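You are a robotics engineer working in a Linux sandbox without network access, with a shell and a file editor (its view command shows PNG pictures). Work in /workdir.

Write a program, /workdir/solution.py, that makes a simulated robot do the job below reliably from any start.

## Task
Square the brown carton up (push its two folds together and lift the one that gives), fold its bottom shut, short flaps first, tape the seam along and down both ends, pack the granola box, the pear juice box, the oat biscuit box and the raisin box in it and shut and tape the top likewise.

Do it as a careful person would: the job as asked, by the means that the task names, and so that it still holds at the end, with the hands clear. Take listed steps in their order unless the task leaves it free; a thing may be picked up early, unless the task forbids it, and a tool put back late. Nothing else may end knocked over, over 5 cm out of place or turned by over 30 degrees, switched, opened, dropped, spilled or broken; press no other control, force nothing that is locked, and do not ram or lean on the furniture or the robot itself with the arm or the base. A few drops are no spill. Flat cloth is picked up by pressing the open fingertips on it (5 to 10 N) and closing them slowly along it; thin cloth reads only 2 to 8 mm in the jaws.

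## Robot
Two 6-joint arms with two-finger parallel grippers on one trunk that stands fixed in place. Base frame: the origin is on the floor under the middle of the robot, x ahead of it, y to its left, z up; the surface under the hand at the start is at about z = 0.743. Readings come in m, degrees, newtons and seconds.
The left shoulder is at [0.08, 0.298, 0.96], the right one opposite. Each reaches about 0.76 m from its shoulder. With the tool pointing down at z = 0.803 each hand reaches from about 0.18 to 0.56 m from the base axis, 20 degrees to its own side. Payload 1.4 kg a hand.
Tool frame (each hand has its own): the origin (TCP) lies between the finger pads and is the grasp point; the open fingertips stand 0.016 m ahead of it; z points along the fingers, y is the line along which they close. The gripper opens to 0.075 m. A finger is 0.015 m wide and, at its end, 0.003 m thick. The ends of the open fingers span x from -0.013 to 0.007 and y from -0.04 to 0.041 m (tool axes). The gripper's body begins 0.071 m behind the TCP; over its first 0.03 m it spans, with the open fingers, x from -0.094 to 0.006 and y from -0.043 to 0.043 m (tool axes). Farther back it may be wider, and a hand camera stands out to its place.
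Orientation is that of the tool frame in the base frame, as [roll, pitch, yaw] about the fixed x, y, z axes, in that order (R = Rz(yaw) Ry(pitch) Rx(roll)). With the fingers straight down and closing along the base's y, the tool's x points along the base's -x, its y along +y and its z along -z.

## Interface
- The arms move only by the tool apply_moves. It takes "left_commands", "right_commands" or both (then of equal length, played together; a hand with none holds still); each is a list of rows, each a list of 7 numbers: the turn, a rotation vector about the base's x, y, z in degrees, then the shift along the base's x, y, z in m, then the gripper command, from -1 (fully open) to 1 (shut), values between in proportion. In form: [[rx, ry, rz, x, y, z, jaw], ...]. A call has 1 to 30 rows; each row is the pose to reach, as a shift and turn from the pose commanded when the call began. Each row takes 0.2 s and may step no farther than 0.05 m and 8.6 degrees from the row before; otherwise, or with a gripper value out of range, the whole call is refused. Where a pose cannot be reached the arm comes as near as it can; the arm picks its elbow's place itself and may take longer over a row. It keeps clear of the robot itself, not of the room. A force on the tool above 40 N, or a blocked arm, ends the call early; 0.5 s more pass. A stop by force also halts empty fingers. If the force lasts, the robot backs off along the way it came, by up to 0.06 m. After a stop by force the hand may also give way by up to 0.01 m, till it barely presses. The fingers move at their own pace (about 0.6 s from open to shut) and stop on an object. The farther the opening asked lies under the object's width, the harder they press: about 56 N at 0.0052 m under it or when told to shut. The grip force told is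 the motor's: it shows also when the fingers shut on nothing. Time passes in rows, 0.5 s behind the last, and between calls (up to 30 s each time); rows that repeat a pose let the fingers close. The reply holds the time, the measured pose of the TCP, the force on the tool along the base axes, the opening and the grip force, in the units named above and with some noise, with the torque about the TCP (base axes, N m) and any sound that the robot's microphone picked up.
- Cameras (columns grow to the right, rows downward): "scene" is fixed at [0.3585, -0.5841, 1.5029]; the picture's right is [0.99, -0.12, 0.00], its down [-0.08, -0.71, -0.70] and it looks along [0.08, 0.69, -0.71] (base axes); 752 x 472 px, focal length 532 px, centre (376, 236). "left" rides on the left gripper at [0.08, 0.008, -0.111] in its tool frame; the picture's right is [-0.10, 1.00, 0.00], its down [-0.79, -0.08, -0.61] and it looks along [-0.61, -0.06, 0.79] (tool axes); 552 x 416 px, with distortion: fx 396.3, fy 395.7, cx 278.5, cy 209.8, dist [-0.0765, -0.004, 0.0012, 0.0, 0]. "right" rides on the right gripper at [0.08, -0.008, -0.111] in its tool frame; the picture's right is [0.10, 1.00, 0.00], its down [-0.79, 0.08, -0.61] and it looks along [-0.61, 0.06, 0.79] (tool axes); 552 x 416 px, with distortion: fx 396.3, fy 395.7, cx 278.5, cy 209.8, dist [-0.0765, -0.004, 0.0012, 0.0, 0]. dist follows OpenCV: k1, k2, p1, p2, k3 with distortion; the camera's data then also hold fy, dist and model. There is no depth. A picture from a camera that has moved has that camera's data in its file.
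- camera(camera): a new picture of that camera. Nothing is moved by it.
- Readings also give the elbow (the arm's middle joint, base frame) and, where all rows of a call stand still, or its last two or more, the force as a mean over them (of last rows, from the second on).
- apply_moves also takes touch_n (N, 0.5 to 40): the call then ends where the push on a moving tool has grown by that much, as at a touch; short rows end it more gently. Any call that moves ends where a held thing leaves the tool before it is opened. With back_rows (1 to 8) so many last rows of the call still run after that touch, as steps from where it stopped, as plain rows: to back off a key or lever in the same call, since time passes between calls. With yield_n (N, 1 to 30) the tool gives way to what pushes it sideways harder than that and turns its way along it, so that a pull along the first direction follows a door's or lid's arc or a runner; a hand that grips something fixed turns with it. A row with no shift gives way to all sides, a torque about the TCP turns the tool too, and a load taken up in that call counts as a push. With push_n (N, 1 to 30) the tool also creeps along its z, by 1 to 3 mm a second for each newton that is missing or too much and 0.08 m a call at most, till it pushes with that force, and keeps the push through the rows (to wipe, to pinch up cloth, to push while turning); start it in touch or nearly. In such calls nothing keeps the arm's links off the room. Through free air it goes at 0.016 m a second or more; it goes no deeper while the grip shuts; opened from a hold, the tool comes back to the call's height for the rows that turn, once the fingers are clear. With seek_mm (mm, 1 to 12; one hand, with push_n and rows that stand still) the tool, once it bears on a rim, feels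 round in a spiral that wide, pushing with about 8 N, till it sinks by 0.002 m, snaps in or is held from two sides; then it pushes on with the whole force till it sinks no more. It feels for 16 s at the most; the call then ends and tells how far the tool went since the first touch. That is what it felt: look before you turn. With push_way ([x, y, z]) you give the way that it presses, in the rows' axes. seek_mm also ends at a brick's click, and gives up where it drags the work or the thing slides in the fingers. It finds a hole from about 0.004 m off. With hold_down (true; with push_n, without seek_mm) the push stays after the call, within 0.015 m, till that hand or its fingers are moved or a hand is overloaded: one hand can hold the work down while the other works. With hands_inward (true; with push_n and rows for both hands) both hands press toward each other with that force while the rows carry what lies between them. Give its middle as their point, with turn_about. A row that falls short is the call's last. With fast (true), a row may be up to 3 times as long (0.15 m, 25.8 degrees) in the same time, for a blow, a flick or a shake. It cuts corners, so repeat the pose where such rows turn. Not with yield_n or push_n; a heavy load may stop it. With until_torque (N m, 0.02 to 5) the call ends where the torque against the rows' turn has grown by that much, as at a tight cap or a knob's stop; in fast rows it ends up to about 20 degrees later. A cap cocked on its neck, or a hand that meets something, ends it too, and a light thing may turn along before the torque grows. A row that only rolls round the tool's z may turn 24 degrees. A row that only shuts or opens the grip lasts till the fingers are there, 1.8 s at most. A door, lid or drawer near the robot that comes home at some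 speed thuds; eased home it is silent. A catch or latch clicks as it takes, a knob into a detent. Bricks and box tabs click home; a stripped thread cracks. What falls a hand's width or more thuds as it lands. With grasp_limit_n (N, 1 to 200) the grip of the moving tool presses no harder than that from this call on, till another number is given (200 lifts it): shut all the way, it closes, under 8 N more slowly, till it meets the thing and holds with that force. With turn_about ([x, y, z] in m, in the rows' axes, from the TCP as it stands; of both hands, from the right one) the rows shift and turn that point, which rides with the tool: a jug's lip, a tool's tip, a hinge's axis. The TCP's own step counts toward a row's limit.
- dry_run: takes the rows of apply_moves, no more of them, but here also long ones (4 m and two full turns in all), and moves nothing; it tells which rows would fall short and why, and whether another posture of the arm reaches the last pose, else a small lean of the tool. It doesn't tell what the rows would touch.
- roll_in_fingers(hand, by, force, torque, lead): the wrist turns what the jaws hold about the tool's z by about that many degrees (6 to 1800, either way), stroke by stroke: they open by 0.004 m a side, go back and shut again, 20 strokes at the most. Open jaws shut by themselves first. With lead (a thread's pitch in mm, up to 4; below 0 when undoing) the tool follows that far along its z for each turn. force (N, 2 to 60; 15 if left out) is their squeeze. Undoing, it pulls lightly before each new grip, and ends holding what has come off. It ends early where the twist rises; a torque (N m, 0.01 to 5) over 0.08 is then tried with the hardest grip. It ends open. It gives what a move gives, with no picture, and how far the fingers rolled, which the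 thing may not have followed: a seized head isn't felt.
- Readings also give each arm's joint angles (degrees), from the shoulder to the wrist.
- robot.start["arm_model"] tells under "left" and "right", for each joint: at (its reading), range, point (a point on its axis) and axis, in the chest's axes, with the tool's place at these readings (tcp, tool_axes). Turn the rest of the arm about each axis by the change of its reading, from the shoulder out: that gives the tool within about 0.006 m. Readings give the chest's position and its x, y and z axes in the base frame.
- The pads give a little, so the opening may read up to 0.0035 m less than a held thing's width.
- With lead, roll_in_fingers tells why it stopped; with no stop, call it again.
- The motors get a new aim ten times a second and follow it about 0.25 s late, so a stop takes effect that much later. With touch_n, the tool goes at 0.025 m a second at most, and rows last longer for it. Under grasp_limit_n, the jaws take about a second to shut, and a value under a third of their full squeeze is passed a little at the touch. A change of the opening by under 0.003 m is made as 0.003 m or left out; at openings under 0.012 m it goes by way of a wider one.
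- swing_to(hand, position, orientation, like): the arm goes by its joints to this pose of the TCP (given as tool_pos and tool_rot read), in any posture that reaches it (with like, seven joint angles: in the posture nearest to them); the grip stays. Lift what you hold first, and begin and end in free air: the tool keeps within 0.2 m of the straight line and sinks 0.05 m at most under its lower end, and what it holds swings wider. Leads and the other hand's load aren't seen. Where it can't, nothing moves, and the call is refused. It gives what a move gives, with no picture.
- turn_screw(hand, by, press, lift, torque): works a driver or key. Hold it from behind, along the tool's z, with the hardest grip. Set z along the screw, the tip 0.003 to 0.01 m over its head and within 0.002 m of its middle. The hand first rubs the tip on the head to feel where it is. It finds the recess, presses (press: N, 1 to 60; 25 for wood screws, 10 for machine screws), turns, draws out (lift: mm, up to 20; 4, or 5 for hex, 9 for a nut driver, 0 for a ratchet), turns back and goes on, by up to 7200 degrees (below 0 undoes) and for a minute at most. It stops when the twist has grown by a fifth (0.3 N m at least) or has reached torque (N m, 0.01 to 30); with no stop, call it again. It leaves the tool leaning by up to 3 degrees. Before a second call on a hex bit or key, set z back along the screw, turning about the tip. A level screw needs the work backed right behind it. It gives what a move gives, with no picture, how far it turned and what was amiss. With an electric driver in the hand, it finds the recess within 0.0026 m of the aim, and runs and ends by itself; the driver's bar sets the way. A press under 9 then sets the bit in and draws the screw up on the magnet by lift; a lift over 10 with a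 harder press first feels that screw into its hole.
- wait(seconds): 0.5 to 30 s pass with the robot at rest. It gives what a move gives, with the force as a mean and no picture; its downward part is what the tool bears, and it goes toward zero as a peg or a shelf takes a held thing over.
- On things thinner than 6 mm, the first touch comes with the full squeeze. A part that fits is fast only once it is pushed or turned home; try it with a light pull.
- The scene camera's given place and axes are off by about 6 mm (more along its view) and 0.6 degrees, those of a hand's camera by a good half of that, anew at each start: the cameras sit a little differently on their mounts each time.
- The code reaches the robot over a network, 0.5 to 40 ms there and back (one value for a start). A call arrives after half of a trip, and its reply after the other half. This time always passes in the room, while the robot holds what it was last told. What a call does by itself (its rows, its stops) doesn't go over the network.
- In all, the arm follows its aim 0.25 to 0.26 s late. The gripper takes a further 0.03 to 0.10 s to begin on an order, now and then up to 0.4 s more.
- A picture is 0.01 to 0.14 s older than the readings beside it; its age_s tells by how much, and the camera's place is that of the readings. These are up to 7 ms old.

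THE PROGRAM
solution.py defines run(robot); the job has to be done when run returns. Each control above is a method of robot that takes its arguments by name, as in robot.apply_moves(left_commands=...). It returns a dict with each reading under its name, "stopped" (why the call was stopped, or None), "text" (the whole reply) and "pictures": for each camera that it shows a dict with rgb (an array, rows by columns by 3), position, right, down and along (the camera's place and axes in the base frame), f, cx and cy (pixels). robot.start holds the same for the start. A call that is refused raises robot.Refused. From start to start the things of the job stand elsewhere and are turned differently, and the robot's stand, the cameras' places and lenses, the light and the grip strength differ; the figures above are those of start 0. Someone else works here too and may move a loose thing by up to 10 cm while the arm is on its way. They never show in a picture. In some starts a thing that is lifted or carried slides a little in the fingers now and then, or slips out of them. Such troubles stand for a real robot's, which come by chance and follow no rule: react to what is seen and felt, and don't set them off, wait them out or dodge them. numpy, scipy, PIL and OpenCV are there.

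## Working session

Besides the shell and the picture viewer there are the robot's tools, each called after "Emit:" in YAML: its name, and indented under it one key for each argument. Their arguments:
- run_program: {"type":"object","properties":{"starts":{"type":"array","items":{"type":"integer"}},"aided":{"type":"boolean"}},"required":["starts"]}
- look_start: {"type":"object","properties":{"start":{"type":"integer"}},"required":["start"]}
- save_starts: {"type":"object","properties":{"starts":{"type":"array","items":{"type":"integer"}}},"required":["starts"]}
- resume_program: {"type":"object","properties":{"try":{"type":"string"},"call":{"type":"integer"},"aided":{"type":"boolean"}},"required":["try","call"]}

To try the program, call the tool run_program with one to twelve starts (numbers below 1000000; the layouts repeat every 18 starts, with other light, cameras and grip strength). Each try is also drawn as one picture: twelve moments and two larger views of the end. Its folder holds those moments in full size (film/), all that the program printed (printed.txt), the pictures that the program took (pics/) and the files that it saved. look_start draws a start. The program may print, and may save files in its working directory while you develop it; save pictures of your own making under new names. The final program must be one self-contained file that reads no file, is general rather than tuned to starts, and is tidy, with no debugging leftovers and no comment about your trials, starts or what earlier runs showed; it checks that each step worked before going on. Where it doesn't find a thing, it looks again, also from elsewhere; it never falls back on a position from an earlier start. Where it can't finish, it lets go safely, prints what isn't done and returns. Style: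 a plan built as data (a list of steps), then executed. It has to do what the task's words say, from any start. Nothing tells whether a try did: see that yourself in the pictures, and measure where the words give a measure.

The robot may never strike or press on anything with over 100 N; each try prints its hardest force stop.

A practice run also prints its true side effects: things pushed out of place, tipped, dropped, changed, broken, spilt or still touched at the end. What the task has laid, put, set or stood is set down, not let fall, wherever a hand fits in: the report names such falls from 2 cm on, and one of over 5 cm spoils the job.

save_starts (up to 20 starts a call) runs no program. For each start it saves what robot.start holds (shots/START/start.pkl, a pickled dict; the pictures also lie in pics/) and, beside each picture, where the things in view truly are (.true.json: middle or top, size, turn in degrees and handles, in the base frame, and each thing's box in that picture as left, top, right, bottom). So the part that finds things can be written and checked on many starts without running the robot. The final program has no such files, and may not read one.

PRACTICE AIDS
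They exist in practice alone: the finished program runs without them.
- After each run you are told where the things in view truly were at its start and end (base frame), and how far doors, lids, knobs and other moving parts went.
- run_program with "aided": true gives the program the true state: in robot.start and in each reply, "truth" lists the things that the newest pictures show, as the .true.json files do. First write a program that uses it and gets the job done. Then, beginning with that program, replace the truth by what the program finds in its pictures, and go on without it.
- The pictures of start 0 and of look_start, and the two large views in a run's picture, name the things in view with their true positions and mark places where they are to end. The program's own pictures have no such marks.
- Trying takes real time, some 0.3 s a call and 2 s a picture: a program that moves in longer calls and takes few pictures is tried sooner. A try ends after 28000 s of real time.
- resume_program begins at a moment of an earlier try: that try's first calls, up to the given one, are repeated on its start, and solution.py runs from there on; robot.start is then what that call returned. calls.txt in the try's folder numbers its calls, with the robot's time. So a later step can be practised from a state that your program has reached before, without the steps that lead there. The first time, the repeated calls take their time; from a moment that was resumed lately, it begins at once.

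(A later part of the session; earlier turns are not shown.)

```bash
cd /workdir && cat src/k_*.py src/l_*.py src/m_*.py
```

```text
# ---------------------------------------------------------------- taping

GUN_LEAN, GUN_ROLL = vec(10, 0, -12, 22, 34, 10, -10, -25), vec(0, 0, 0, 0, 0, 180, 180, 180)
CARRYING = Grasp(vec(np.where(GUN_ROLL, -0.065, -0.08), HANDLE[1], 0.025), Ry(180 - GUN_LEAN) @ Rz(GUN_ROLL))
TAPING = Grasp(vec(-0.06, HANDLE[1], 0.025), Ry(170) @ Rz(180))     # the only one with which the roller gets round
HANGING = np.array([[0, 0, -1], [0, -1, 0], [-1, 0, 0]])            # the gun's axes over a seam that runs along y
TAPE_WIDTH = 0.048
TAPE_DOWN = 0.059                                                   # how far the roller goes down each end


def roller_at(carton, along, down, bearing, lean, force=0.0, gap=0.0):
    """The aim for the roller on the seam; it lies off the carton by `bearing` from straight up."""
    normal = carton.R @ vec(0, sin(bearing), cos(bearing))
    spot = carton.at(0, along * (LENGTH + CARD) / 2, (HEIGHT + CARD) / 2 - down) + (ROLLER_RADIUS + gap) * normal
    return Aim(spot, carton.R @ Rx(lean) @ HANGING @ TAPING.R, -force * normal, TAPING.in_tool(ROLLER))


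# The roller's way as (along, down, bearing, lean, force, gap). It eases off round the edges, where it would shoot ahead.
BEFORE_THE_END, IN_SIGHT = (-1, -0.04, -90, 28, 0, 0.04), (-0.5, 0, 0, 5, 0, 0.035)
UP_THE_END = [(-1, TAPE_DOWN, -90, 32, 5), (-1, 0.035, -90, 32, 5), (-1, 0.011, -90, 32, 4)]
ONTO_THE_TOP = [(-1, 0.003, -90, 32, 1), (-1, -0.008, -90, 32, 0)]
FIRST_HALF = [(-0.9, 0, 0, 30, 0, 0.008), (-0.9, 0, 0, 30, 3), (-0.88, 0, 0, 28, 7),
              (-0.7, 0, 0, 16, 7), (-0.45, 0, 0, 3, 7), (-0.2, 0, 0, 0, 7)]
SECOND_HALF = [(0.15, 0, 0, 0, 7), (0.42, 0, 0, -9, 7), (0.64, 0, 0, -26, 7)]
OFF_THE_TOP = [(0.8, 0, 0, -35, 7), (0.92, 0, 0, -42, 5), (0.96, 0, 0, -47, 0),
               (1, -0.004, 90, -52, 0, 0.012), (1, 0.02, 90, -52, 0, 0.014)]
DOWN_THE_END = [(1, down, 90, -52, 5.5) for down in (0.02, 0.04, TAPE_DOWN, 0.035, 0.008)]


class Roller:
    """Runs the roller along the carton: it gives way across the surface and keeps to its line along it."""

    def __init__(self, bench):
        self.bench, self.point, self.felt, self.trim = bench, TAPING.in_tool(ROLLER), ZERO, ZERO

    def at(self, *mark, **how):
        return replace(roller_at(self.bench.carton, *mark, **how), point=self.point)

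    def sight(self):
        """Find where the roller really hangs, by the orange tape on it; the left camera looks along the seam."""
        robot = self.bench.robot
        robot.move(step=0.015, turn=5, right=self.at(*IN_SIGHT))
        robot.settle('right')
        view = self.bench.glance((0.004, 1.5, 0.5, 0.1))[0][0]
        x, z = np.meshgrid(np.arange(-40, 41) * 0.002, np.arange(-25, 26) * 0.002)
        offsets = turned(self.bench.carton.R, vec(x, 0, z))
        orange = sample(view.tones, view.project(robot.place('right') + offsets))[..., 1:].sum(axis=-1) > 0.85
        orange &= z > -IN_SIGHT[-1]
        band = (np.abs(x) < TAPE_WIDTH / 2) & (np.abs(z) < ROLLER_RADIUS)
        beside = (np.abs(x) < TAPE_WIDTH / 2 + 0.01) & (np.abs(z + 0.005) < ROLLER_RADIUS + 0.005) & ~band
        match = cv2.filter2D(np.float32(orange), -1, np.float32(band) - beside) / band.sum()
        print('      sight %.2f' % match.max(), x.ravel()[match.argmax()], z.ravel()[match.argmax()])
        if match.max() < 0.5:
            raise Failed('the roller is not in sight')
        self.point = self.point + offsets.reshape(-1, 3)[match.argmax()] @ robot.aim('right').R

    def go(self, *marks):
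        aims = [self.at(*mark) for mark in marks]
        self.bench.robot.move(step=0.007, turn=5, right=[aim.shifted(self.felt + self.trim, aim.force) for aim in aims])

    def reaches(self, mark):
        """Go to a mark, and learn from where the roller gets to."""
        aim, normal = self.at(*mark), self.bench.carton.R @ Rx(-mark[2]) @ UP
        self.go(mark)
        miss = self.bench.robot.place('right') - aim.p - self.felt
        across = (miss @ normal) * normal
        roller_report(self, mark, miss)
        if norm(miss - across) > 0.016 or norm(across) > 0.03:
            self.trim = ZERO
            return False
        if norm(aim.force) > 4.5:
            self.felt = np.clip(self.felt + 0.6 * across, -0.02, 0.02)
        self.trim = self.trim - 0.6 * miss
        self.trim = self.trim - (self.trim @ normal) * normal
        return norm(across) < 0.016

    def run(self, marks):
        """Where the roller catches or slips, it is brought to the mark without pressure and pressed on again."""
        for mark in marks:
            if not any(self.reaches(aim) and aim is mark for aim in (mark, mark, (*mark[:4], 0, 0.018), mark, mark)):
                raise Failed('the roller has left its line')


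def seam_holds(bench, carton):
    """The room to spare for taping, and how the left hand holds the flaps down for each half of the seam."""
    robot, around = bench.imagined().robot, bench.surroundings(GUN)
    robot.arms['right'].carry(*load_of(GUN, TAPING))
    robot.arms['right'].opening = 0.0
    choices = [((0, 0.075), (-90, 55, 0), combinations((0, -15, 15, 30), (0, 10, -7), (0,)), FULL_OPENING,
                UP_THE_END[::2] + FIRST_HALF[1::2]),
               ((0.07, 0.05), (-150, 25, -70), combinations(range(-15, 61, 15), (0, 10, 20, -7), (0, 35, 70)), 0.0,
                SECOND_HALF[::2] + OFF_THE_TOP[2:4] + DOWN_THE_END[2:3])]
    shut, holds, least = around + carton.shut().blocks(), [], 1.0
    for spot, posture, changes, opening, marks in choices:
        robot.arms['left'].opening = opening
        aims = Aim(carton.at(*spot, HEIGHT / 2 + CARD), carton.R @ slant(*(vec(*changes) + posture).T))
        way = [roller_at(carton, *mark) for mark in marks]
        spare = robot.comfort('left', [(aims, shut)] + [(aims, [], robot.arms['right'].joints(aim)[0]) for aim in way])
        best = np.argmax(np.minimum(spare, ENOUGH) - norm(vec(*changes)) / 10000)
        least = min(least, spare[best], robot.comfort('right', [(aim, around) for aim in way])[0])
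        holds.append(aims[best])
    return least, holds


def room_to_tape(bench, carton):
    return seam_holds(bench, carton)[0]


def room_round_gun(bench, guns):
    """How far the gun would stay from all other things and from the table's edge at each of many poses."""
    parts = np.array([guns.place + turned(Rz(guns.yaw), part) for part in (HANDLE - 0.02 * EX, ROLL, ROLLER)])
    others = bench.surroundings(GUN)[1:] + [bench.carton.footprint()]
    return np.minimum(distance_to(others, parts) - 0.06, bench.from_edge(parts) - 0.01).min(axis=0)


def draw_gun_near(bench):
    """Slide the gun, with fingertips on its roll, to where its handle is easier to reach."""
    gun = bench.things[GUN]
    guns, top = replace(gun, place=gun.place + 0.07 * direction(np.arange(0, 360, 15))), gun.at(ROLL + 0.027 * UP)
    ease = np.max([ease_of(bench, 'right', guns, grasp) for grasp in CARRYING], axis=0)
    goal = replace(gun, place=guns.place[np.argmax(np.minimum(ease, room_round_gun(bench, guns) + 0.03))])
    drag(bench, goal, 'right', Aim(top, slant(heading(top - ARM_BASE['right']), 50, 85)), 8)


def move_gun(bench, guns, merit):
    """Carry the gun to the best of many poses, among those that one grasp can bring it to."""
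    for _ in range(3):
        if ease_of(bench, 'right', bench.things[GUN], CARRYING).max() < 0.004:
            draw_gun_near(bench)
    spare = np.array([np.minimum(now, ease_of(bench, 'right', guns, grasp) if now > 0 else np.zeros(len(merit)))
                      for now, grasp in zip(ease_of(bench, 'right', bench.things[GUN], CARRYING), CARRYING)])
    score = np.where(spare > 0.003, merit + np.minimum(spare, 0.014) - np.abs(GUN_LEAN - 10)[:, None] / 20000, -np.inf)
    grasp, best = np.unravel_index(np.argmax(score), score.shape)
    if score.max() == -np.inf:
        raise Failed('there is no place for the tape gun')
    pick_up(bench, 'right', GUN, CARRYING[grasp])
    put_down(bench, 'right', CARRYING[grasp], Thing(GUN, guns.place[best], guns.yaw[best]))


def lay_gun_ready(bench):
    """Lay the gun where the right hand can take it for taping, out of the carton's way."""
    if ease_of(bench, 'right', bench.things[GUN], TAPING)[0] < 0.002:
        x, y, yaw = combinations(np.arange(0.15, 0.63, 0.025), np.arange(-0.7, -0.14, 0.025), range(-10, 141, 10))
        guns = Thing(GUN, vec(x, y, bench.z), yaw)
        spare = np.minimum(ease_of(bench, 'right', guns, TAPING), room_round_gun(bench, guns))
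        move_gun(bench, guns, np.where(spare > 0.003, np.minimum(spare, 0.014) - 0.02 * np.hypot(x - 0.4, y + 0.52), -np.inf))


def put_gun_back(bench):
    """Lay the gun where it was found, or as near to that as the arm reaches."""
    gun, home = bench.things[GUN], bench.gun_home
    if norm(gun.place - home.place) > 0.02 or abs(wrap(gun.yaw - home.yaw)) > 12:
        x, y, turn = combinations(np.arange(-10, 11) / 100, np.arange(-10, 11) / 100, range(-20, 21, 10))
        move_gun(bench, Thing(GUN, home.place + vec(x, y, 0), wrap(home.yaw + turn)), -2 * np.hypot(x, y) - np.abs(turn) / 500)


def tape_contrast(carton, views, marks):
    """How much less blue than the card beside them places on the seam look; -1 where no view shows them."""
    along, down, bearing = np.transpose(marks)
    normals = turned(carton.R, vec(0, sin(bearing), cos(bearing)))
    points = carton.at(vec(-0.04, -0.008, 0.008, 0.04)[:, None], along * (LENGTH + CARD) / 2, (HEIGHT + CARD) / 2 - down)
    contrast = np.full(len(marks), -1.0)
    for view in views:
        tones = sample(view.tones, view.project(points))[..., 1:].sum(axis=-1)
        seen = view.shows(points).all(axis=0) & (np.sum(unit(view.place - points[1]) * normals, axis=-1) > 0.3)
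        contrast = np.maximum(contrast, np.where(seen, vec(-0.5, 0.5, 0.5, -0.5) @ tones, -1))
    print('      contrast', *(contrast * 100).round().astype(int))
    return contrast


def check_tape(bench):
    """Look for bare places along the seam and down its left end."""
    views, _ = bench.look((0.01, 4, 0.5, 0.1), [bench.carton, bench.carton.sprung()], opening=0.0)
    marks = [(along, 0, 0) for along in np.linspace(-0.9, 0.9, 19)] + [(1, down, 90) for down in (0.015, 0.027, 0.04)]
    contrast = tape_contrast(bench.carton, views, marks)
    if np.any(contrast[contrast > -1] < 0.07):
        raise Failed('the seam is not taped all the way')


def tape_seam(bench):
    """Run the gun up the right end, along the seam and down the left end, while the left hand holds the flaps down.

    No camera sees the right end, so there the tape has to be heard coming off the roll.
    """
    bring_carton(bench, TAPING_PLACE, room_to_tape)
    lay_gun_ready(bench)
    robot, carton = bench.robot, bench.carton
    both, edge = seam_holds(bench, carton)[1]
    pick_up(bench, 'right', GUN, TAPING)
    roller = Roller(bench)
    robot.travel(bench.obstacles(GUN), pace=0.8, right=roller.at(*BEFORE_THE_END))
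    robot.travel(bench.obstacles(GUN), FULL_OPENING, left=both.shifted(0.08 * UP))
    robot.move(step=0.01, left=[both.shifted(0.025 * UP, -10 * UP), both.shifted(ZERO, -21 * UP)])
    bench.carton = carton.shut()
    roller.sight()
    robot.move(step=0.02, turn=5, right=[roller.at(*BEFORE_THE_END), roller.at(*UP_THE_END[0][:4], gap=0.03)])
    robot.settle('right')
    robot.heard = ''
    roller.run(UP_THE_END)
    bench.tape_begun |= robot.heard.count('rip') > 1
    if not bench.tape_begun:
        raise Failed('the tape does not take')
    roller.go(*ONTO_THE_TOP)
    roller.run(FIRST_HALF)
    robot.move(left=both.shifted(0.04 * UP))
    robot.travel(bench.obstacles(GUN), 0.0, left=edge.shifted(0.035 * UP))
    robot.move(step=0.01, left=[edge.shifted(0.004 * UP), edge.shifted(ZERO, -15 * UP)])
    roller.felt = roller.felt * UP
    roller.run(SECOND_HALF)
    roller.go(*OFF_THE_TOP)
    roller.run(DOWN_THE_END)
    robot.move(step=0.012, right=roller.at(*DOWN_THE_END[-1][:4], gap=0.035))
    robot.move(left=edge.shifted(0.04 * UP))
    robot.travel(bench.obstacles(GUN), FULL_OPENING, left=bench.lookout('left', carton.centre, 45))
    put_down(bench, 'right', TAPING, bench.things[GUN])
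    check_tape(bench)
    bench.tape_begun = False


# ---------------------------------------------------------------- moving the boxes on the table

BOX_LEAN, BOX_OFFSET = combinations((0, 10, 20, 25, 30, 35, 40, 45), (-0.015, 0, 0.015))


def box_grasps(name):
    """Grasps across a box's width, the fingers leaning toward its x."""
    return Grasp(vec(BOX_OFFSET, 0, max(SIZE[name][2] - 0.008, 0.021)), Ry(180 - BOX_LEAN))


def both_ways(box):
    return [box, replace(box, yaw=box.yaw + 180)]


def ease_of_grasps(bench, box):
    return ease_of(bench, 'left', box, box_grasps(box.name))


def free_spots(bench, box, x, y, yaw):
    """How far a box would stay from all other things and from the table's edge at each of many poses."""
    along, across = combinations(np.linspace(-0.5, 0.5, 5), (-0.5, 0, 0.5))
    points = vec(x, y, bench.z + 0.01)[:, None] + turned(Rz(yaw)[..., None, :, :], vec(along, across, 0) * SIZE[box.name])
    others = bench.surroundings(box.name)[1:] + [bench.carton.footprint()]
    return np.minimum(distance_to(others, points), 3 * bench.from_edge(points)).min(axis=-1)


def drags_for(bench, box):
    """Ways to slide a box with fingertips on its top, as (goal, hand, aim); first those that leave it easiest to grasp."""
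    dip, roll, swivel = combinations((30, 40, 50, 60, 80, 100, 120), (-70, -35, 0, 35, 70), (-20, 0, 20))
    obstacles, steep, options = bench.obstacles(box.name), -np.abs(dip - 80), []
    for length, azimuth in zip(*combinations((0.04, 0.08, 0.12, 0.16, 0.2, 0.25), range(0, 360, 20))):
        shift = length * direction(azimuth)
        x, y, _ = (box.place + np.linspace(0, 1, 8)[:, None] * shift).T
        gaps = free_spots(bench, box, x, y, box.yaw)
        if gaps.min() < min(0.01, gaps[0] - 0.002) or gaps[-1] < 0.01:
            continue
        goal = replace(box, place=box.place + shift)
        merit = min(max(ease_of_grasps(bench, way).max() for way in both_ways(goal)), ENOUGH) - length / 100
        for hand in SIDE:
            outward = unit((box.place - ARM_BASE[hand]) * LEVEL)
            spots = UP + np.clip((dip[:, None] - 80) / 100, -0.2, 0.3) * outward @ Rz(box.yaw)
            aims = Aim(box.at(SIZE[box.name] * spots), slant(heading(outward) + swivel, dip, roll))
            spare = bench.robot.comfort(hand, [(aims.shifted(by), obstacles) for by in (0.04 * UP, ZERO, shift / 2, shift)], 0.0)
            best = np.argmax(np.minimum(spare, ENOUGH) + (steep - np.abs(roll) / 5 - np.abs(swivel)) / 10000)
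            if spare[best] > 0.004:
                options.append((merit + min(spare[best], ENOUGH) + steep[best] / 10000, goal, hand, aims[best]))
    return [option[1:] for option in sorted(options, key=lambda option: -option[0])]


def drag(bench, goal, hand, aim, press=3):
    """Slide a thing to a goal with shut fingertips that press on its top at an aim."""
    robot, thing = bench.robot, bench.things[goal.name]
    shift = goal.place - thing.place
    start = aim.shifted(confirm(bench, hand, thing.name).place - thing.place)
    robot.travel(bench.obstacles(), 0.0, **{hand: start.shifted(0.04 * UP)})
    robot.settle(hand)
    robot.move(step=0.005, **{hand: [start.shifted(0.004 * UP), start.shifted(-0.002 * UP, -press * UP)]})
    robot.move(step=0.012, **{hand: aim.shifted(shift - 0.002 * UP, press * (unit(shift) / 3 - UP))})
    robot.move(**{hand: aim.shifted(shift + 0.04 * UP)})
    bench.things[thing.name] = goal
    look_at(bench, hand, thing.name)


def carry_for(bench, box, suits):
    """How the left hand can carry a box to a place that suits, as (the box, grasp, goal); None where it cannot."""
    ease = [ease_of_grasps(bench, way) for way in both_ways(box)]
    x, y, aside = combinations(np.arange(0.2, 0.72, 0.025), np.arange(-0.15, 0.7, 0.02), range(-60, 91, 30))
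    reach = vec(x, y, 0) - ARM_BASE['left'] * LEVEL
    gaps = free_spots(bench, box, x, y, heading(reach) + aside)
    merit = (3 * np.minimum(gaps, 0.04) + np.minimum(y, 0.27) - np.maximum(np.abs(norm(reach) - 0.42), 0.08)
             - np.abs(aside) / 2000 - 0.1 * norm(vec(x, y, bench.z) - box.place))
    for i in [i for i in np.argsort(-merit) if gaps[i] > 0.02][:400 if np.max(ease) > 0.004 else 0]:
        goal = Thing(box.name, vec(x[i], y[i], bench.z), heading(reach[i]) + aside[i])
        spare = np.minimum(ease, ease_of_grasps(bench, goal) - 0.005)
        if spare.max() > 0.004 and suits(goal):
            way, best = np.unravel_index(np.argmax(np.minimum(spare, ENOUGH) - np.abs(BOX_OFFSET) / 5 - BOX_LEAN / 30000), spare.shape)
            return both_ways(box)[way], box_grasps(box.name)[best], goal
    return None


def move_box(bench, name, suits):
    """Bring a box to where suits(box) holds, if possible within easy reach of the left hand; tells whether it is there."""
    for _ in range(4):
        box = bench.things[name]
        if carry := carry_for(bench, box, suits):
            bench.things[name], grasp, goal = carry
            pick_up(bench, 'left', name, grasp)
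            put_down(bench, 'left', grasp, goal)
            return True
        drags = drags_for(bench, box)
        within_grasp = max(ease_of_grasps(bench, way).max() for way in both_ways(box)) > 0.004
        chosen = next(itertools.chain((way for way in drags[:6] if suits(way[0]) or carry_for(bench, way[0], suits)),
                                      (way for way in drags[6:] if suits(way[0])), () if within_grasp else drags), None)
        if chosen is None:
            return False
        drag(bench, *chosen)
        if suits(bench.things[name]):
            return True
    return False


# ---------------------------------------------------------------- making room for a piece of work

def choose_station(bench, usual, room_for, stuck):
    """Where a piece of work is best done, and a test for whether a box hinders it there.

    usual is the (x, y, yaw) that suits the arms; room_for(bench, carton) gives the room that the work has to spare;
    stuck names the boxes for which there is no other place.
    """
    carton, bare = bench.carton, bench.imagined()

    def hinders(station, spare, box, *others):
        gaps = [distance_to(box.blocks(), carton.toward(station, k, k).outline() + 0.02 * UP).min() for k in np.linspace(0, 1, 5)]
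        return (min(gaps) < min(0.02, gaps[0] - 0.002)
                or room_for(bench.imagined(box, *others), station) < min(0.8 * spare, 0.012))

    options = [(0.08 + math.hypot(x, y) + (abs(turn) + turn ** 2 / 10) / 400,
                replace(carton, place=vec(usual[0] + x, usual[1] + y, bench.z), yaw=usual[2] + turn))
               for x, y, turn in zip(*combinations(np.arange(-5, 5) * 0.03, np.arange(-5, 7) * 0.04, range(-30, 31, 10)))]
    least, best = math.inf, None
    for cost, station in [(0.0, carton)] + sorted(options, key=lambda option: option[0]):
        if cost > least or (free := bare.free_round(station) + 0.01 * (station is carton)) < 0.012:
            continue
        spare = room_for(bare, station)
        cost += 2500 * max(0.0, 0.018 - spare) ** 2 + 10 * max(0.0, 0.02 - free)
        if spare > 0 and cost < least:
            test = functools.partial(hinders, station, spare)
            cost += 100 * max(0.0, HOLDABLE - two_tip_hold(bare, [station], 90)[0]) * (station is not carton)
            cost += sum(math.inf if box.name in stuck else 0.07 for box in filter(test, bench.loose_boxes()))
            if cost < least:
                least, best = cost, (station, test)
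    if best is None:
        raise Failed('there is no place on the table for this work')
    return best


def clear_station(bench, usual, room_for, stuck=()):
    """Choose where to do a piece of work, and clear away the boxes that hinder it there.

    Boxes on the right go at once, while the carton is flat: later it would shut them off from the left hand.
    """
    def suits(box):
        return (box.place[1] > 0 or not bench.carton.flat) and not hinders(box, *staying)

    (station, hinders), staying = choose_station(bench, usual, room_for, stuck), []
    for box in sorted(bench.loose_boxes(), key=hinders):
        if not suits(box) and not move_box(bench, box.name, suits) and hinders(bench.things[box.name], *staying):
            return clear_station(bench, usual, room_for, (*stuck, box.name))
        staying.append(bench.things[box.name])
    return station


def bring_carton(bench, usual, room_for):
    """Bring the carton to where a piece of work can be done."""
    station = clear_station(bench, usual, room_for)
    for shifts in itertools.count():
        near = miss_between(bench.carton, station) < 0.03
        if room_for(bench, bench.carton) > (0.0 if near or shifts > 3 else 0.012) and (near or shifts):
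            return
        if shifts > 4:
            raise Failed('the carton does not get to where there is room')
        shift_carton(bench, station)
```

```bash
cd /workdir && cat src/n_*.py; cat dev/harness.py; cat dev/st.py dev/ov.py
```

```text
# ---------------------------------------------------------------- turning the carton over and packing it

def slips(aims):
    """Which fingertips would meet the card with their narrow side, which does not grip."""
    return np.abs(aims.R[..., 0] @ unit(aims.force)) > 0.2


def pivot_hold(bench, carton):
    """The room to spare and the hands' aims for tipping the carton on by 90 degrees.

    It hangs between two shut fingertips, off its middle so that its weight helps. Only nearly level fingers hold it.
    """
    shares = np.linspace(0, 1, 9)
    path = [replace(carton, place=carton.place + 0.02 * sin(180 * k) * UP, tip=carton.tip + 90 * k) for k in shares]
    x, z = (0.066, 0.0) if carton.tip < -90 else (0.01, 0.042)
    cone, dip, roll = combinations(range(-20, 36, 5), (0, 8), range(-90, 31, 30))
    stages, least = [{} for _ in path], min(map(bench.free_round, (path[0], path[-1])))
    for hand, side in SIDE.items():
        aims = [Aim(c.at(x, side * (LENGTH + CARD) / 2, z),
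                    slant(c.yaw - side * (90 - cone), dip, -side * (roll + min(60, 120 * k))), -side * c.R[:, 1])
                for c, k in zip(path, shares)]
        tests = aims[::2] + [aim.shifted(-0.03 * aim.force) for aim in (aims[0], aims[-1])]
        spare = bench.robot.comfort(hand, [(aim, bench.surroundings()) for aim in tests], 0.0) - sum(map(slips, aims))
        best = np.argmax(np.minimum(spare, ENOUGH) - (np.abs(cone) + dip) / 30000)
        least = min(least, spare[best])
        for stage, aim in zip(stages, aims):
            stage[hand] = aim[best]
    return least, stages


def turn_over(bench):
    """Turn the carton from its open end onto its taped bottom."""
    robot = bench.robot
    if not bench.carton.based:
        bench.carton = bench.last_seen = Carton(bench.carton.place, bench.carton.yaw, tip=-180.0, skew=0.0, based=True)
    while bench.carton.tip < 0:
        bring_carton(bench, (0.44, -0.04, 0), lambda *case: pivot_hold(*case)[0])
        start, stages = bench.carton, pivot_hold(bench, bench.carton)[1]
        robot.travel(bench.obstacles(), 0.0, **each(stages[0], lambda aim: aim.shifted(-0.03 * aim.force)))
        robot.settle(*SIDE)
        held = [each(stage, lambda aim: replace(aim, force=9 * aim.force)) for stage in stages]
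        robot.follow([stages[0], held[0]], step=0.005, rest=2)
        robot.follow(held[1:-1], step=0.015, turn=6, rest=0)
        bench.carton = replace(start, tip=start.tip + 90)
        robot.follow(held[-1:], step=0.005, rest=2)
        peek(bench, 'scene')
        robot.follow([stages[-1], each(stages[-1], lambda aim: aim.shifted(-0.03 * aim.force))], step=0.012)
        bench.look()
        if bench.carton.tip == start.tip:
            raise Failed('the carton has not turned')


SLOTS = [(1, -1), (-1, -1), (1, 1), (-1, 1)]          # the corners of the carton's floor, in the order of filling
SWINGS = (0, -12, -24)                                # how the hand may lean across the carton as it comes in


def in_slot(name, slot):
    """A box in a corner of the carton, in the carton's axes."""
    row, end = slot
    return Thing(name, vec(0.005 + 0.037 * row, end * (SIZE[name][0] / 2 + 0.011), 1.5 * CARD - HEIGHT / 2), 90 * end)


def on_table(carton, packed):
    return Thing(packed.name, carton.at(*packed.place), carton.yaw + packed.yaw)


def way_in(carton, box, grasp, swing):
    """Aims that lower a box down the middle of the carton and then bring it into its corner, tilted a little."""
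    x, y, _ = box.place
    tilt, aims = 1 if x < 0 else -18, []
    for across, back, rise, lean in ((0, 0.012, HEIGHT + FLAP + 0.02, swing), (0, 0.01, 0.13, swing / 2 - 4),
                                     (0, 0.006, 0.06, -9), (x, 0.003, 0.05, tilt), (x, 0, 0.026 * abs(sin(tilt)), tilt)):
        R = carton.R @ Ry(lean) @ Rz(box.yaw)
        place = carton.at(across, y - np.sign(y) * back, box.place[2] + rise)
        aims.append(Aim(place + turned(R, grasp.p), R @ grasp.R, point=ZERO))
    return aims


def ease_of_packing(bench, carton, box):
    """The room to spare on the way in, for each swing and each grasp."""
    inside = carton.blocks(solid=False) + [replace(on_table(carton, other).blocks()[0], touchable=True)
                                           for other in bench.packed.values()]
    return np.array([bench.robot.comfort('left', [(aim, inside) for aim in way_in(carton, box, box_grasps(box.name), swing)], 0.06)
                     for swing in SWINGS])


def room_to_pack(bench, carton):
    bench, spare = bench.imagined(), []
    for slot in SLOTS[len(bench.packed):]:
        box = in_slot(BOXES[0], slot)
        spare.append(ease_of_packing(bench, carton, box).max())
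        bench.packed = {**bench.packed, slot: box}
        if spare[-1] < 0:
            break
    return 2 * min(spare)


def pack_a_box(bench):
    """Pack whichever box is the easiest to take."""
    robot = bench.robot
    bring_carton(bench, (0.41, -0.03, -40), room_to_pack)
    carton, slot = bench.carton, SLOTS[len(bench.packed)]
    inside = {box.name: ease_of_packing(bench, carton, in_slot(box.name, slot)) for box in bench.loose_boxes()}

    def best_grasp(*boxes):
        ways = [way for box in boxes for way in both_ways(box)]
        spare = np.array([np.minimum(ease_of_grasps(bench, way), inside[way.name]) for way in ways])
        awkward = (np.abs(SWINGS)[:, None] + np.abs(BOX_LEAN - 30) - 400 * BOX_OFFSET) / 30000
        way, swing, grasp = np.unravel_index(np.argmax(spare - awkward), spare.shape)
        return (ways[way], box_grasps(ways[way].name)[grasp], SWINGS[swing]) if spare.max() > 0.003 else None

    if not (best_grasp(*bench.loose_boxes()) or any(move_box(bench, name, best_grasp) for name in inside)):
        raise Failed('no box can be grasped')
    box, grasp, swing = best_grasp(*bench.loose_boxes())
    bench.things[box.name] = box
    pick_up(bench, 'left', box.name, grasp)
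    goal = in_slot(box.name, slot)
    way = way_in(carton, goal, grasp, swing)
    robot.travel(bench.surroundings(box.name) + carton.blocks(solid=False), pace=0.8, left=way[0])
    robot.settle('left')
    peek(bench, 'scene', 'left')
    robot.move(step=0.015, turn=4, left=way[1:-1])
    robot.settle('left')
    peek(bench, 'scene', 'left')
    robot.move(step=0.008, rest=2, left=way[-1])
    peek(bench, 'scene', 'left'); print('     ', box.name, grasp.p, to_rotvec(grasp.R), swing, (robot.place('left') - way[-1].p) @ carton.R * 1000)
    if norm(robot.place('left') - way[-1].p) > 0.018 or not sits_in_jaws(bench, 'left', box.name):
        raise Failed(f'the {box.name} does not reach the floor of the carton')
    bench.packed[box.name] = goal
    del bench.things[box.name]
    let_go(bench, box.name, SIZE[box.name][1] + 0.009)
    robot.move(step=0.02, left=way[-2::-1])
    peek(bench, 'left'); packed_report(bench)
    bench.look()

# ---- experiment harness
import os as _os, pickle as _pk, io as _io, contextlib as _cl, traceback as _tb, time as _time, zlib as _zl
np.set_printoptions(precision=3, suppress=True, linewidth=170)
def freeze(x):
    if isinstance(x,dict): return {k:freeze(v) for k,v in x.items() if k not in ('api','pictures') and not callable(v)}
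    if isinstance(x,(list,tuple)): return type(x)(freeze(v) for v in x)
    if type(x).__name__ in ('Bench','Robot','Arm','Aim','Eyes','Thing','Carton','Block','View','Fit','Grasp'): return {'__c':type(x).__name__,**freeze({k:v for k,v in vars(x).items() if k not in ('tones','free')})}
    return x
def thaw(x):
    if isinstance(x,(list,tuple)): return type(x)(thaw(v) for v in x)
    if not isinstance(x,dict): return x
    d={k:thaw(v) for k,v in x.items() if k!='__c'}
    if '__c' not in x: return d
    o=object.__new__(globals()[x['__c']]); vars(o).update(d); return o
class Spy:
    """logs calls, keeps truth"""
    def __init__(s,api):
        s.api=api; s.Refused=api.Refused; s.start=api.start; s.T={}; s.fresh={}; s.now={}; s.log=[]; s.bot=None; s.verbose=False; s.pics=[]; s.looks=[]; s.fake=type(api).__name__=='Fake'
        if 'left_tool_pos' not in s.start: s.start=api.wait(seconds=0.5)
        s.note(s.start); s.t=s.start['time_s']
    def note(s,r):
        s.fresh={x['name']:x for x in r.get('truth') or []}; s.T.update(s.fresh)
    def camera(s,**k):
        r=s.api.camera(**k); s.note(r); s.now.update(s.fresh); s.pics.append([k['camera'],s.t,dict(s.fresh)]); return r
    def __getattr__(s,n):
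        def f(**k):
            r=getattr(s.api,n)(**k); s.t=r.get('time_s',s.t); s.now={}
            ex=[l for l in r['text'].split('\n') if not l.startswith(('left_','right_','chest','time_s','left joints','right joints','stops so far'))]
            if ex and 'heard: rip' not in ex[0]: print('   !! %.1f'%s.t,n,ex)
            if n=='apply_moves' and s.verbose and not s.fake:
                for h in SIDE:
                    if h+'_commands' in k:
                        a=s.bot.arms[h]; R=Rotation.from_euler('xyz',r[h+'_tool_rot'],degrees=True).as_matrix(); p=vec(*r[h+'_tool_pos']); q=inverse(h,p,R)[0]; p=p+R@a.twist@a.aim.point
                        print('  t=%.1f'%s.t,h[0],p,'err',((p-a.aim.p)*1000).round(),'F',np.round(r[h+'_wrist_force']),'op',r[h+'_opening'])
            return r
        return f
def mark(B,name):
    a=B.robot.api; a.log.append((name,a.t,_pk.dumps((freeze(B),a.T)))); print('== mark',name,a.t,'cpu %.0f'%(_time.process_time()-_T0))
def truth_of(T,c):
    """true centre (xy), yaw, skew near the believed carton c"""
    g=lambda n:T.get('brown carton'+n); P=lambda n:vec(*g(n)['centre']); o={}
    for a,b in (('',' back wall'),(' left wall',' right wall')):
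        if g(a) and g(b): o['p']=(P(a)+P(b))/2
    for n in (' left wall',' right wall'):
        if g(n) and 'now' in g(n): o['wall']=g(n)['now']
    if g(' back wall') and 'wall' not in o: o['wall']=180-g(' back wall')['now']
    for n in (' front top flap',' back top flap',' front bottom flap',' back bottom flap'):
        if g(n) and 'axis' in g(n): o['yaw']=c.yaw+wrap(heading(vec(*g(n)['axis']))-90-c.yaw,180)
    if 'p' not in o and 'yaw' in o:
        for n in (' left wall',' right wall'):
            if g(n): d=direction(o['yaw']+90); o['p']=P(n)-d*np.sign((P(n)-c.centre)@d)*0.12
    return o
def flaps_of(T): return ' '.join('%s=%g'%(''.join(w[0] for w in n.split()[2:4]),round(t['now'])) for n,t in sorted(T.items()) if 'now' in t and abs(t['now'])>1.5 and 'flap' in n)
def report(B,fit=None):
    a=B.robot.api; c=B.carton; o=truth_of(a.now,c)
    print('   %s#%d t=%.0f'%('see' if fit else 'peek',len(a.pics),a.t),*((c.place[:2],'yaw %.0f skew %.0f'%(c.yaw,c.skew),' '.join('%s%.0f'%(k[0],v) for k,v in c.flaps.items()),'sup %.2f/%d'%(fit.support,fit.evidence)) if fit else ()),
          '| err',((c.centre-o['p'])*1000).round() if 'p' in o else '?','%.0f'%(c.yaw-o['yaw']) if 'yaw' in o else '?','wall',o.get('wall'),flaps_of(a.now))
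def peek(B,*cams):
    if B.robot.api.fake: return
    for c in cams or ('scene',): B.view(c)
    report(B)
_view=Bench.view
def _v(B,camera):
    v=_view(B,camera); a=B.robot.api; a.pics[-1].append(dict(op=B.robot.opening(camera) if camera in SIDE else 0,balls=v.balls,white=B.eyes.white[camera].copy(),error=B.eyes.error[camera].copy(),carton=freeze(B.carton),things=freeze(B.things))); return v
Bench.view=_v
_glance=Bench.glance
def _g(B,*a,**k):
    api=B.robot.api
    if api.fake: return [],Fit(0,np.zeros((3,6)),1,100)
    api.looks.append((len(api.pics),freeze((B.carton,a,k)))); fit=None
    try: views,fit=_glance(B,*a,**k)
    finally: report(B,fit)
    return views,fit
Bench.glance=_g
def errs_of(B):
    T=B.robot.api.T; o=[]
    for n,t in B.things.items():
        x=T.get({GUN:'red tape gun'}.get(n,n))
        if x: o.append('%s %.0f,%.0f,%.0f'%(n[:4],*(t.place-vec(*x['centre']))[:2]*1000,wrap(t.yaw-x['yaw'],180 if 'box' in n else 360)))
    return ' | '.join(o)+''.join(' | z %.0f'%((B.z-x['foot_top_z'][0])*1000) for n,x in T.items() if 'pear' in n)
def run(api):
    global _T0; _T0=_time.process_time()
    spy=Spy(api); B=Bench(spy); f=_io.StringIO(); done=None
    if 'STATE' in globals():
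        done,blob=STATE; S,T=_pk.loads(_zl.decompress(blob)); spy.T={**T,**spy.T}; old=thaw(S)
        for h in SIDE: vars(B.robot.arms[h]).update(vars(old.robot.arms[h]))
        vars(old).setdefault('last_seen',old.carton); del old.robot; vars(old).pop('stations',0); vars(B).update(vars(old))
    spy.bot=B.robot; globals()['_B']=B
    if spy.fake: api.prepare(B)
    with _cl.redirect_stdout(f):
        try: main(B,done)
        except Exception: print(''.join([l[:170]+'\n' for l in _tb.format_exc().splitlines() if l.strip(' ~^')][-7:]))
        mark(B,'end')
    if spy.fake: print(f.getvalue()[-int(_os.environ.get('V',1500)):] if 'V' in _os.environ or 'Error' in f.getvalue() or 'Failed' in f.getvalue() else 'kinematics ok, cpu %.0f'%(_time.process_time()-_T0)); return
    open('out.txt','w').write(f.getvalue()); _pk.dump(spy.log,open('log.pkl','wb')); _pk.dump((spy.pics,spy.looks),open('pics.pkl','wb'))
NAMES='survey square stand shorts longs tape flip pack1 pack2 pack3 pack4 shorts2 longs2 tape2 home clear'.split()
def main(B,done):
    for n,step in list(zip(NAMES,PLAN))[NAMES.index(done)+1 if done in NAMES else 0:]:
        if not carry_out(B,*step): print('GAVE UP (Failed) at',n); break
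        mark(B,n)
        if n=='survey': print(errs_of(B),{h:to_rotvec(a.twist).round(1) for h,a in B.robot.arms.items()}); report(B)
        if n==globals().get('UNTIL'): break

def roller_report(r,m,miss):
    B=r.bench; a=B.robot.api
    if a.fake: return
    if m[2]%90==0: B.view('left'); B.view('scene')
    R=B.carton.R; o=truth_of(a.now,B.carton); mm=lambda v:(v@R*1000).round().astype(int); g=a.now.get('red tape gun'); p,Rr=B.robot.reading('right')
    print('   roll',m,'miss',mm(miss),'felt',mm(r.felt),'trim',mm(r.trim),'moved',mm(o['p']-B.carton.centre) if 'p' in o else '','%.0f'%(o.get('yaw',np.nan)-B.carton.yaw),
          'gun',mm(vec(*g['centre'])-p-Rr@B.robot.arms['right'].twist@TAPING.in_tool(vec(0,0,.029))) if g else '',' '.join(x for x in flaps_of(a.now).split() if x[-3:]!='=90'),B.robot.heard[getattr(r,'n',0):].replace('heard:','')); r.n=len(B.robot.heard)
def felt(r,h):
    a=r.arms[h]; q=inverse(h,*r.reading(h))[0]; lag=inverse(h,a.command.p,a.command.R)[0]-q
    J=np.array([lean_for(h,q,e,a.aim.point) for e in np.eye(3)]).T
    return np.linalg.lstsq(J/friction(q)[:,None],lag/friction(q),rcond=None)[0]
def tips(B,*x):
    c=B.carton; o=truth_of(B.robot.api.now,c); p0=o.get('p',c.centre); r=B.robot
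    if not r.api.fake: print('      ',np.round(x,1),' | '.join('%s at %s miss %s F %s'%(h[0],(((r.place(h)-p0)@c.R-UP*HEIGHT/2)*1000).round(),((r.place(h)-r.aim(h).p)@c.R*1000).round(),(felt(r,h)@c.R).round(1)) for h in SIDE))

def folds_report(what):
    B=_B; r=B.robot; c=B.carton
    if r.api.fake: return
    B.view('scene'); B.view('left'); T=r.api.now; R=Rz(c.yaw); f=T.get('brown carton'); o=truth_of(T,c)
    print('    ',what,'#%d'%len(r.api.pics),' | '.join('%s %s F %s'%(h[0],((r.place(h)-c.place)@R*1000).round(),(felt(r,h)@R).round()) for h in SIDE),'span %.0f'%(1000*norm(r.place('left')-r.place('right'))),
          'true',((o['p']-c.place)@R*1000).round() if 'p' in o else '?','%.0f'%(o.get('yaw',np.nan)-c.yaw),o.get('wall'))
def packed_report(B):
    T=B.robot.api.now
    print('     packed:',*['%s %s yaw %.0f tilt %s |'%(n[:4],((vec(*T[n]['centre'])-B.carton.centre)@B.carton.R*1000).round(),wrap(T[n]['yaw']-B.carton.yaw-90,180),T[n].get('tilt')) for n in B.packed if n in T])

def traced(name,say,after=False):
    f=globals()[name]
    def g(*a,**k):
        if not after: print('  >',name,say(*a))
        r=f(*a,**k)
        if after: print('  >',name,say(r,*a))
        return r
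    globals()[name]=g
_at=lambda t:'(%.2f %.2f %.0f)'%(*t.place[:2],t.yaw)
_gr=lambda g:'off %.3f dip %.0f'%(g.p[0],np.degrees(np.arcsin(-g.R[2,2])))
traced('choose_station',lambda r,B,u,f,s:'%s -> %s spare %.3f %s'%(_at(B.carton),_at(r[0]),f(B.imagined(),r[0]),s or ''),True)
traced('plan_shift',lambda r,B,g:'%s -> %s'%(_at(B.carton),_at(r[1][-1])),True)
traced('drag',lambda B,b,h,a,*r:'%s %s -> %s %s z %s nx %.2f'%(b.name,_at(B.things[b.name]),_at(b),h,a.R[:,2].round(2),a.R[2,0]))
traced('pick_up',lambda B,h,n,g:'%s %s %s'%(n,_at(B.things[n]),_gr(g)))
traced('pinch_flap',lambda B,h,b,p:'%s at %s z %s x %s'%(h,((p.p-B.carton.centre)@B.carton.R*1000).round(),(p.R[:,2]@B.carton.R).round(2),(p.R[:,0]@B.carton.R).round(2)))
traced('put_down',lambda B,h,g,t:_at(t))
_recover=recover
def recover(B):
    a=B.robot.api; k=sum(n.startswith('fail') for n,*_ in a.log)+1
    mark(B,'fail%d'%k); _recover(B); mark(B,'rec%d'%k)
import pickle,glob,solution as S
from solution import *
exec(open('dev/fake.py').read())
def state(run,name):
    d=glob.glob('runs/%s*'%run)[0]; n=int(d.split('start')[1]); L=[x for x in pickle.load(open(d+'/log.pkl','rb')) if x[0]==name][-1]
    f=Fake(n,L); B=Bench(f); St,T=pickle.loads(L[2]); old=thaw(St)
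    for h in SIDE: vars(B.robot.arms[h]).update(vars(old.robot.arms[h]))
    vars(old).setdefault('last_seen',old.carton); del old.robot; vars(B).update(vars(old)); f.prepare(B); return B,T
exec(open('dev/draw.py').read())
VAR=sorted([n for n in pickle.load(open('dev/maps.pkl','rb')) if n!=24],key=lambda n:(n%18,n))
def fresh(n):
    f=Fake(n); B=Bench(Spy(f)); B.robot.api.bot=B.robot; f.prepare(B); B.survey(); return B
# overlay of arm balls on scene pictures: ov([(run,index),...])
import json
from PIL import Image,ImageDraw
def pic_of(d,i):
    P=pickle.load(open(d+'/pics.pkl','rb'))[0]; F=sorted(f for f in glob.glob(d+'/pics/*.png') if '/000_' not in f); F=F[len(F)-len(P):]
    j=json.load(open(F[i][:-3]+'json')); j['rgb']=np.array(Image.open(F[i]).convert('RGB')); return P[i],j,F[i]
def ov(L,s=2,W=200,cols=4):
    M=Image.new('RGB',(W*s*cols,W*s*-(-len(L)//cols)))
    for k,(run,i) in enumerate(L):
        p,j,f=pic_of(glob.glob('runs/%s*'%run)[0],i); v=View('scene',j); v.correct(p[3]['error']); b=p[3]['balls']
        c=v.project(b[-8,:3]).astype(int); im=Image.fromarray(j['rgb']).point(lambda x:255*(x/255)**.6).crop((*(c-W//2),*(c+W//2))).resize((W*s,W*s),Image.LANCZOS); D=ImageDraw.Draw(im)
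        for x in b[len(b)//2+10:]:
            u=(v.project(x[:3])-c+W//2)*s; r=x[3]*v.focal[0]/((x[:3]-v.place)@v.axes[:,2])*s; D.ellipse((*(u-r),*(u+r)),outline='cyan')
        D.text((2,2),f[5:],fill='yellow'); M.paste(im,(k%cols*W*s,k//cols*W*s))
    M.save('v/a.png')
```

```bash
cd /workdir && grep -h -E "locate|spot|> pick_up|> drag|moved$|== mark" runs/090_start3/out.txt | cut -c1-170 | head -70
```

```text
== mark survey 20.3 cpu 8
  > drag oat biscuit box (0.65 -0.10 -9) -> (0.63 0.02 -9) right z [ 0.47  0.16 -0.87] nx -0.17
   locate oat biscuit box 7 0.85 32
   spot oat biscuit box gran 2,-3,-1 | pear 3,-3,-1 | oat  8,-1,-0 | rais 2,-4,3 | tape 3,-5,1 | leaf -4,-7,0 | z -6
   locate oat biscuit box 7 0.89 32
   spot oat biscuit box gran 2,-3,-1 | pear 3,-3,-1 | oat  8,2,-1 | rais 2,-4,3 | tape 3,-5,1 | leaf -4,-7,0 | z -6
  > pick_up granola box (0.41 -0.01 351) off 0.000 dip 50
   locate granola box 7 0.78 30
   spot granola box gran -5,-21,0 | pear 3,-3,-1 | oat  8,2,-1 | rais 2,-4,3 | tape 3,-5,1 | leaf -4,-7,0 | z -6
  > pick_up raisin box (0.54 -0.10 272) off 0.000 dip 45
   locate raisin box 7 0.79 17
   spot raisin box gran 2,-11,-2 | pear 3,-3,-1 | oat  8,2,-1 | rais 37,8,1 | tape 3,-5,1 | leaf -4,-7,0 | z -6
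square the carton up: the raisin box has been moved
== mark fail1 81.2 cpu 14
== mark rec1 89.9 cpu 14
  > drag raisin box (0.58 -0.09 270) -> (0.56 -0.05 270) left z [ 0.4  -0.3  -0.87] nx -0.41
   locate raisin box 7 0.76 16
   spot raisin box gran 2,-11,-2 | pear 3,-3,-1 | oat  8,2,-1 | rais 22,-15,1 | tape 3,-5,1 | leaf -4,-7,0 | z -6
square the carton up: the raisin box has been moved
== mark fail2 97.0 cpu 18
== mark rec2 105.2 cpu 18
  > drag raisin box (0.56 -0.11 270) -> (0.54 -0.08 270) right z [ 0.16  0.06 -0.98] nx -0.06
   locate raisin box 13 0.86 34
   spot raisin box gran 2,-11,-2 | pear 3,-3,-1 | oat  8,2,-1 | rais 5,0,-1 | tape 3,-5,1 | leaf -4,-7,0 | z -6
square the carton up: the raisin box has been moved
== mark fail3 113.2 cpu 22
== mark rec3 126.5 cpu 22
  > pick_up raisin box (0.54 -0.10 268) off 0.000 dip 45
   locate raisin box 7 0.49 11
   spot raisin box gran 2,-11,-2 | pear 3,-3,-1 | oat  8,2,-1 | rais 42,31,90 | tape 3,-5,1 | leaf -4,-7,0 | z -6
square the carton up: the raisin box has been moved
== mark fail4 133.1 cpu 25
== mark rec4 142.0 cpu 25
  > pick_up raisin box (0.58 -0.07 359) off -0.015 dip 55
   locate raisin box 7 0.54 12
   spot raisin box gran 2,-11,-2 | pear 3,-3,-1 | oat  8,2,-1 | rais 20,-27,3 | tape 3,-5,1 | leaf -4,-7,0 | z -6
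square the carton up: the raisin box has been moved
== mark fail5 148.6 cpu 28
== mark rec5 156.9 cpu 29
  > drag raisin box (0.56 -0.12 272) -> (0.54 -0.09 272) right z [ 0.16  0.06 -0.98] nx -0.06
   locate raisin box 13 0.85 33
   spot raisin box gran 2,-11,-2 | pear 3,-3,-1 | oat  8,2,-1 | rais 5,1,-1 | tape 3,-5,1 | leaf -4,-7,0 | z -6
square the carton up: the raisin box has been moved
== mark fail6 164.7 cpu 32
== mark rec6 178.1 cpu 33
  > pick_up raisin box (0.54 -0.10 268) off 0.000 dip 45
   locate raisin box 7 0.64 13
   spot raisin box gran 2,-11,-2 | pear 3,-3,-1 | oat  8,2,-1 | rais 39,34,89 | tape 3,-5,1 | leaf -4,-7,0 | z -6
square the carton up: the raisin box has been moved
== mark fail7 184.6 cpu 36
== mark rec7 193.4 cpu 36
  > pick_up raisin box (0.58 -0.06 358) off 0.015 dip 50
   locate raisin box 7 0.61 12
   spot raisin box gran 2,-11,-2 | pear 3,-3,-1 | oat  8,2,-1 | rais 27,-21,-3 | tape 3,-5,1 | leaf -4,-7,0 | z -6
square the carton up: the raisin box has been moved
== mark fail8 200.3 cpu 39
== mark rec8 208.9 cpu 39
== mark end 208.9 cpu 39
```

```bash
cd /workdir && cat dev/fake.py; cat pv.py; cat ed.py; cat lg.sh; cat sum.py
```

```text
class Fake:
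    Refused=KeyError
    def __init__(s,n,L=None):
        s.n=n; s.L=L; s.d=pickle.load(open(f'shots/{n if n<108 else n%18}/start.pkl','rb')); s.d['text']='time_s\nheard: rip'
        if L: s.d=dict(pickle.loads(L[2])[0]['robot']['reply'],pictures=s.d['pictures'],text='time_s\nheard: rip')
        s.start=dict(s.d)
    def prepare(s,B):
        s.B=B
        def survey():
            th,tab,_=pickle.load(open('dev/maps.pkl','rb'))[s.n]; B.table=S.Block(**tab); B.things={k:S.Thing(k,*v) for k,v in th.items()}
            f=B.things.pop(S.FLAT); B.z=f.place[2]; B.carton=B.last_seen=S.Carton(f.place,S.wrap(f.yaw+90)); B.gun_home=B.things.get(S.GUN); B.look()
        B.survey=survey; S.check_tape=lambda b: b.look(); S.Roller.sight=lambda r: r.bench.robot.move(right=r.at(*S.IN_SIGHT))
        B.spot=lambda *a: True; B.view=lambda *a: None
    def apply_moves(s,**k):
        for h in S.SIDE:
            if h+'_commands' in k:
                a=s.B.robot.arms[h]; p,R=S.forward(h,a.q); s.d[h+'_tool_pos']=p; s.d[h+'_tool_rot']=S.Rotation.from_matrix(R).as_euler('xyz',degrees=True)
                w=[0.0217 if n==S.GUN else S.SIZE[n][1]-0.003 for n,t in s.B.things.items() if t.blocks()[0].distance(p)<0.005]
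                s.d[h+'_opening']=a.opening or (s.d[h+'_opening'] if a.weight else w[0] if w else 0.0027); n=len(k[h+'_commands'])
        s.d['time_s']=round(s.d['time_s']+0.2*n+0.5,1)
        return dict(s.d)
    def camera(s,**k): return dict(s.d)
    wait=swing_to=camera
import sys,glob
from PIL import Image,ImageDraw
# pv.py run_start cols scale i j k-l ... : pictures by their #number in out.txt
d=glob.glob('runs/%s'%sys.argv[1].replace('_','_start'))[0]; F=sorted(glob.glob(d+'/pics/*png'),key=lambda f:int(f.split('/')[-1].split('_')[0]))
import pickle; F=F[len(F)-len(pickle.load(open(d+'/pics.pkl','rb'))[0]):]
I=[i for a in sys.argv[4:] for i in range(int(a.split('-')[0]),int(a.split('-')[-1])+1)]; c=int(sys.argv[2]); s=float(sys.argv[3]); w,h=int(552*s),int(416*s)
M=Image.new('RGB',(w*c,h*-(-len(I)//c)))
for k,i in enumerate(I):
    im=Image.open(F[i-1]).convert('RGB')
    if im.width>552: im=im.crop((63,0,689,472))
    im=im.resize((w,h),Image.LANCZOS).point(lambda x:255*(x/255)**.8); ImageDraw.Draw(im).text((2,2),'#%d %s'%(i,F[i-1].split('/')[-1]),fill='cyan'); M.paste(im,(k%c*w,k//c*h))
M.save('v/a.png')
import glob
def sub(f,a,b):
    f=glob.glob('/workdir/src/%s_*'%f)[0] if len(f)==1 else f
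    s=open(f).read(); assert s.count(a)==1,(f,s.count(a),a); open(f,'w').write(s.replace(a,b))
def redef(f,head,new):
    """replace the def/class that starts with `head` (incl. its indentation) by new"""
    f=glob.glob('/workdir/src/%s_*'%f)[0] if len(f)==1 else f
    L=open(f).read().split('\n'); I=[i for i,l in enumerate(L) if l.startswith(head)]; assert len(I)==1,(f,head,I); i=I[0]; d=len(head)-len(head.lstrip()); j=i+1
    while j<len(L) and (not L[j].strip() or len(L[j])-len(L[j].lstrip())>d): j+=1
    while not L[j-1].strip(): j-=1
    open(f,'w').write('\n'.join(L[:i]+new.strip('\n').split('\n')+L[j:]))
#!/bin/bash
# lg.sh run_start : compact log
cut -c1-210 runs/${1/_/_start}/out.txt | sed 's/  */ /g; s/ felt \[/ f[/; s/ trim \[/ t[/; s/ moved \[/ m[/; s/ miss \[/ [/g; s/^ roll (/ (/; s/\[ /[/g; s/\. / /g; s/\.\]/]/g; s/the force on the tool passed.*/FORCE/'
import sys,glob,re
# sum.py [runNo] : one paragraph per start
n=sys.argv[1] if len(sys.argv)>1 else sorted(glob.glob('runs/*'))[-1][5:8]
for d in sorted(glob.glob('runs/%s*'%n),key=lambda d:int(d.split('start')[1])):
    o=[]
    try: L=open(d+'/out.txt').read().split('\n')
    except OSError: print(d,'no out.txt'); continue
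    for l in L:
        if l.startswith('== mark rec'): pass
        elif l.startswith('== mark'): w=l.split(); o.append('%s@%.0f'%(w[2],float(w[3])))
        elif '!!' in l:
            if re.sub(r"heard: |snap|rip|[\[\]', ]",'',l.split(' ',6)[6]): o.append('{%s}'%l.strip()[3:150].replace('apply_moves ',''))
        elif l and not l.startswith(' ') and '| z ' not in l: o.append('<%s>'%l.split(': ',1)[-1][:110])
        elif 'no give' in l: o.append('nogive')
    print(d[5:],' '.join(o),'\n')
```

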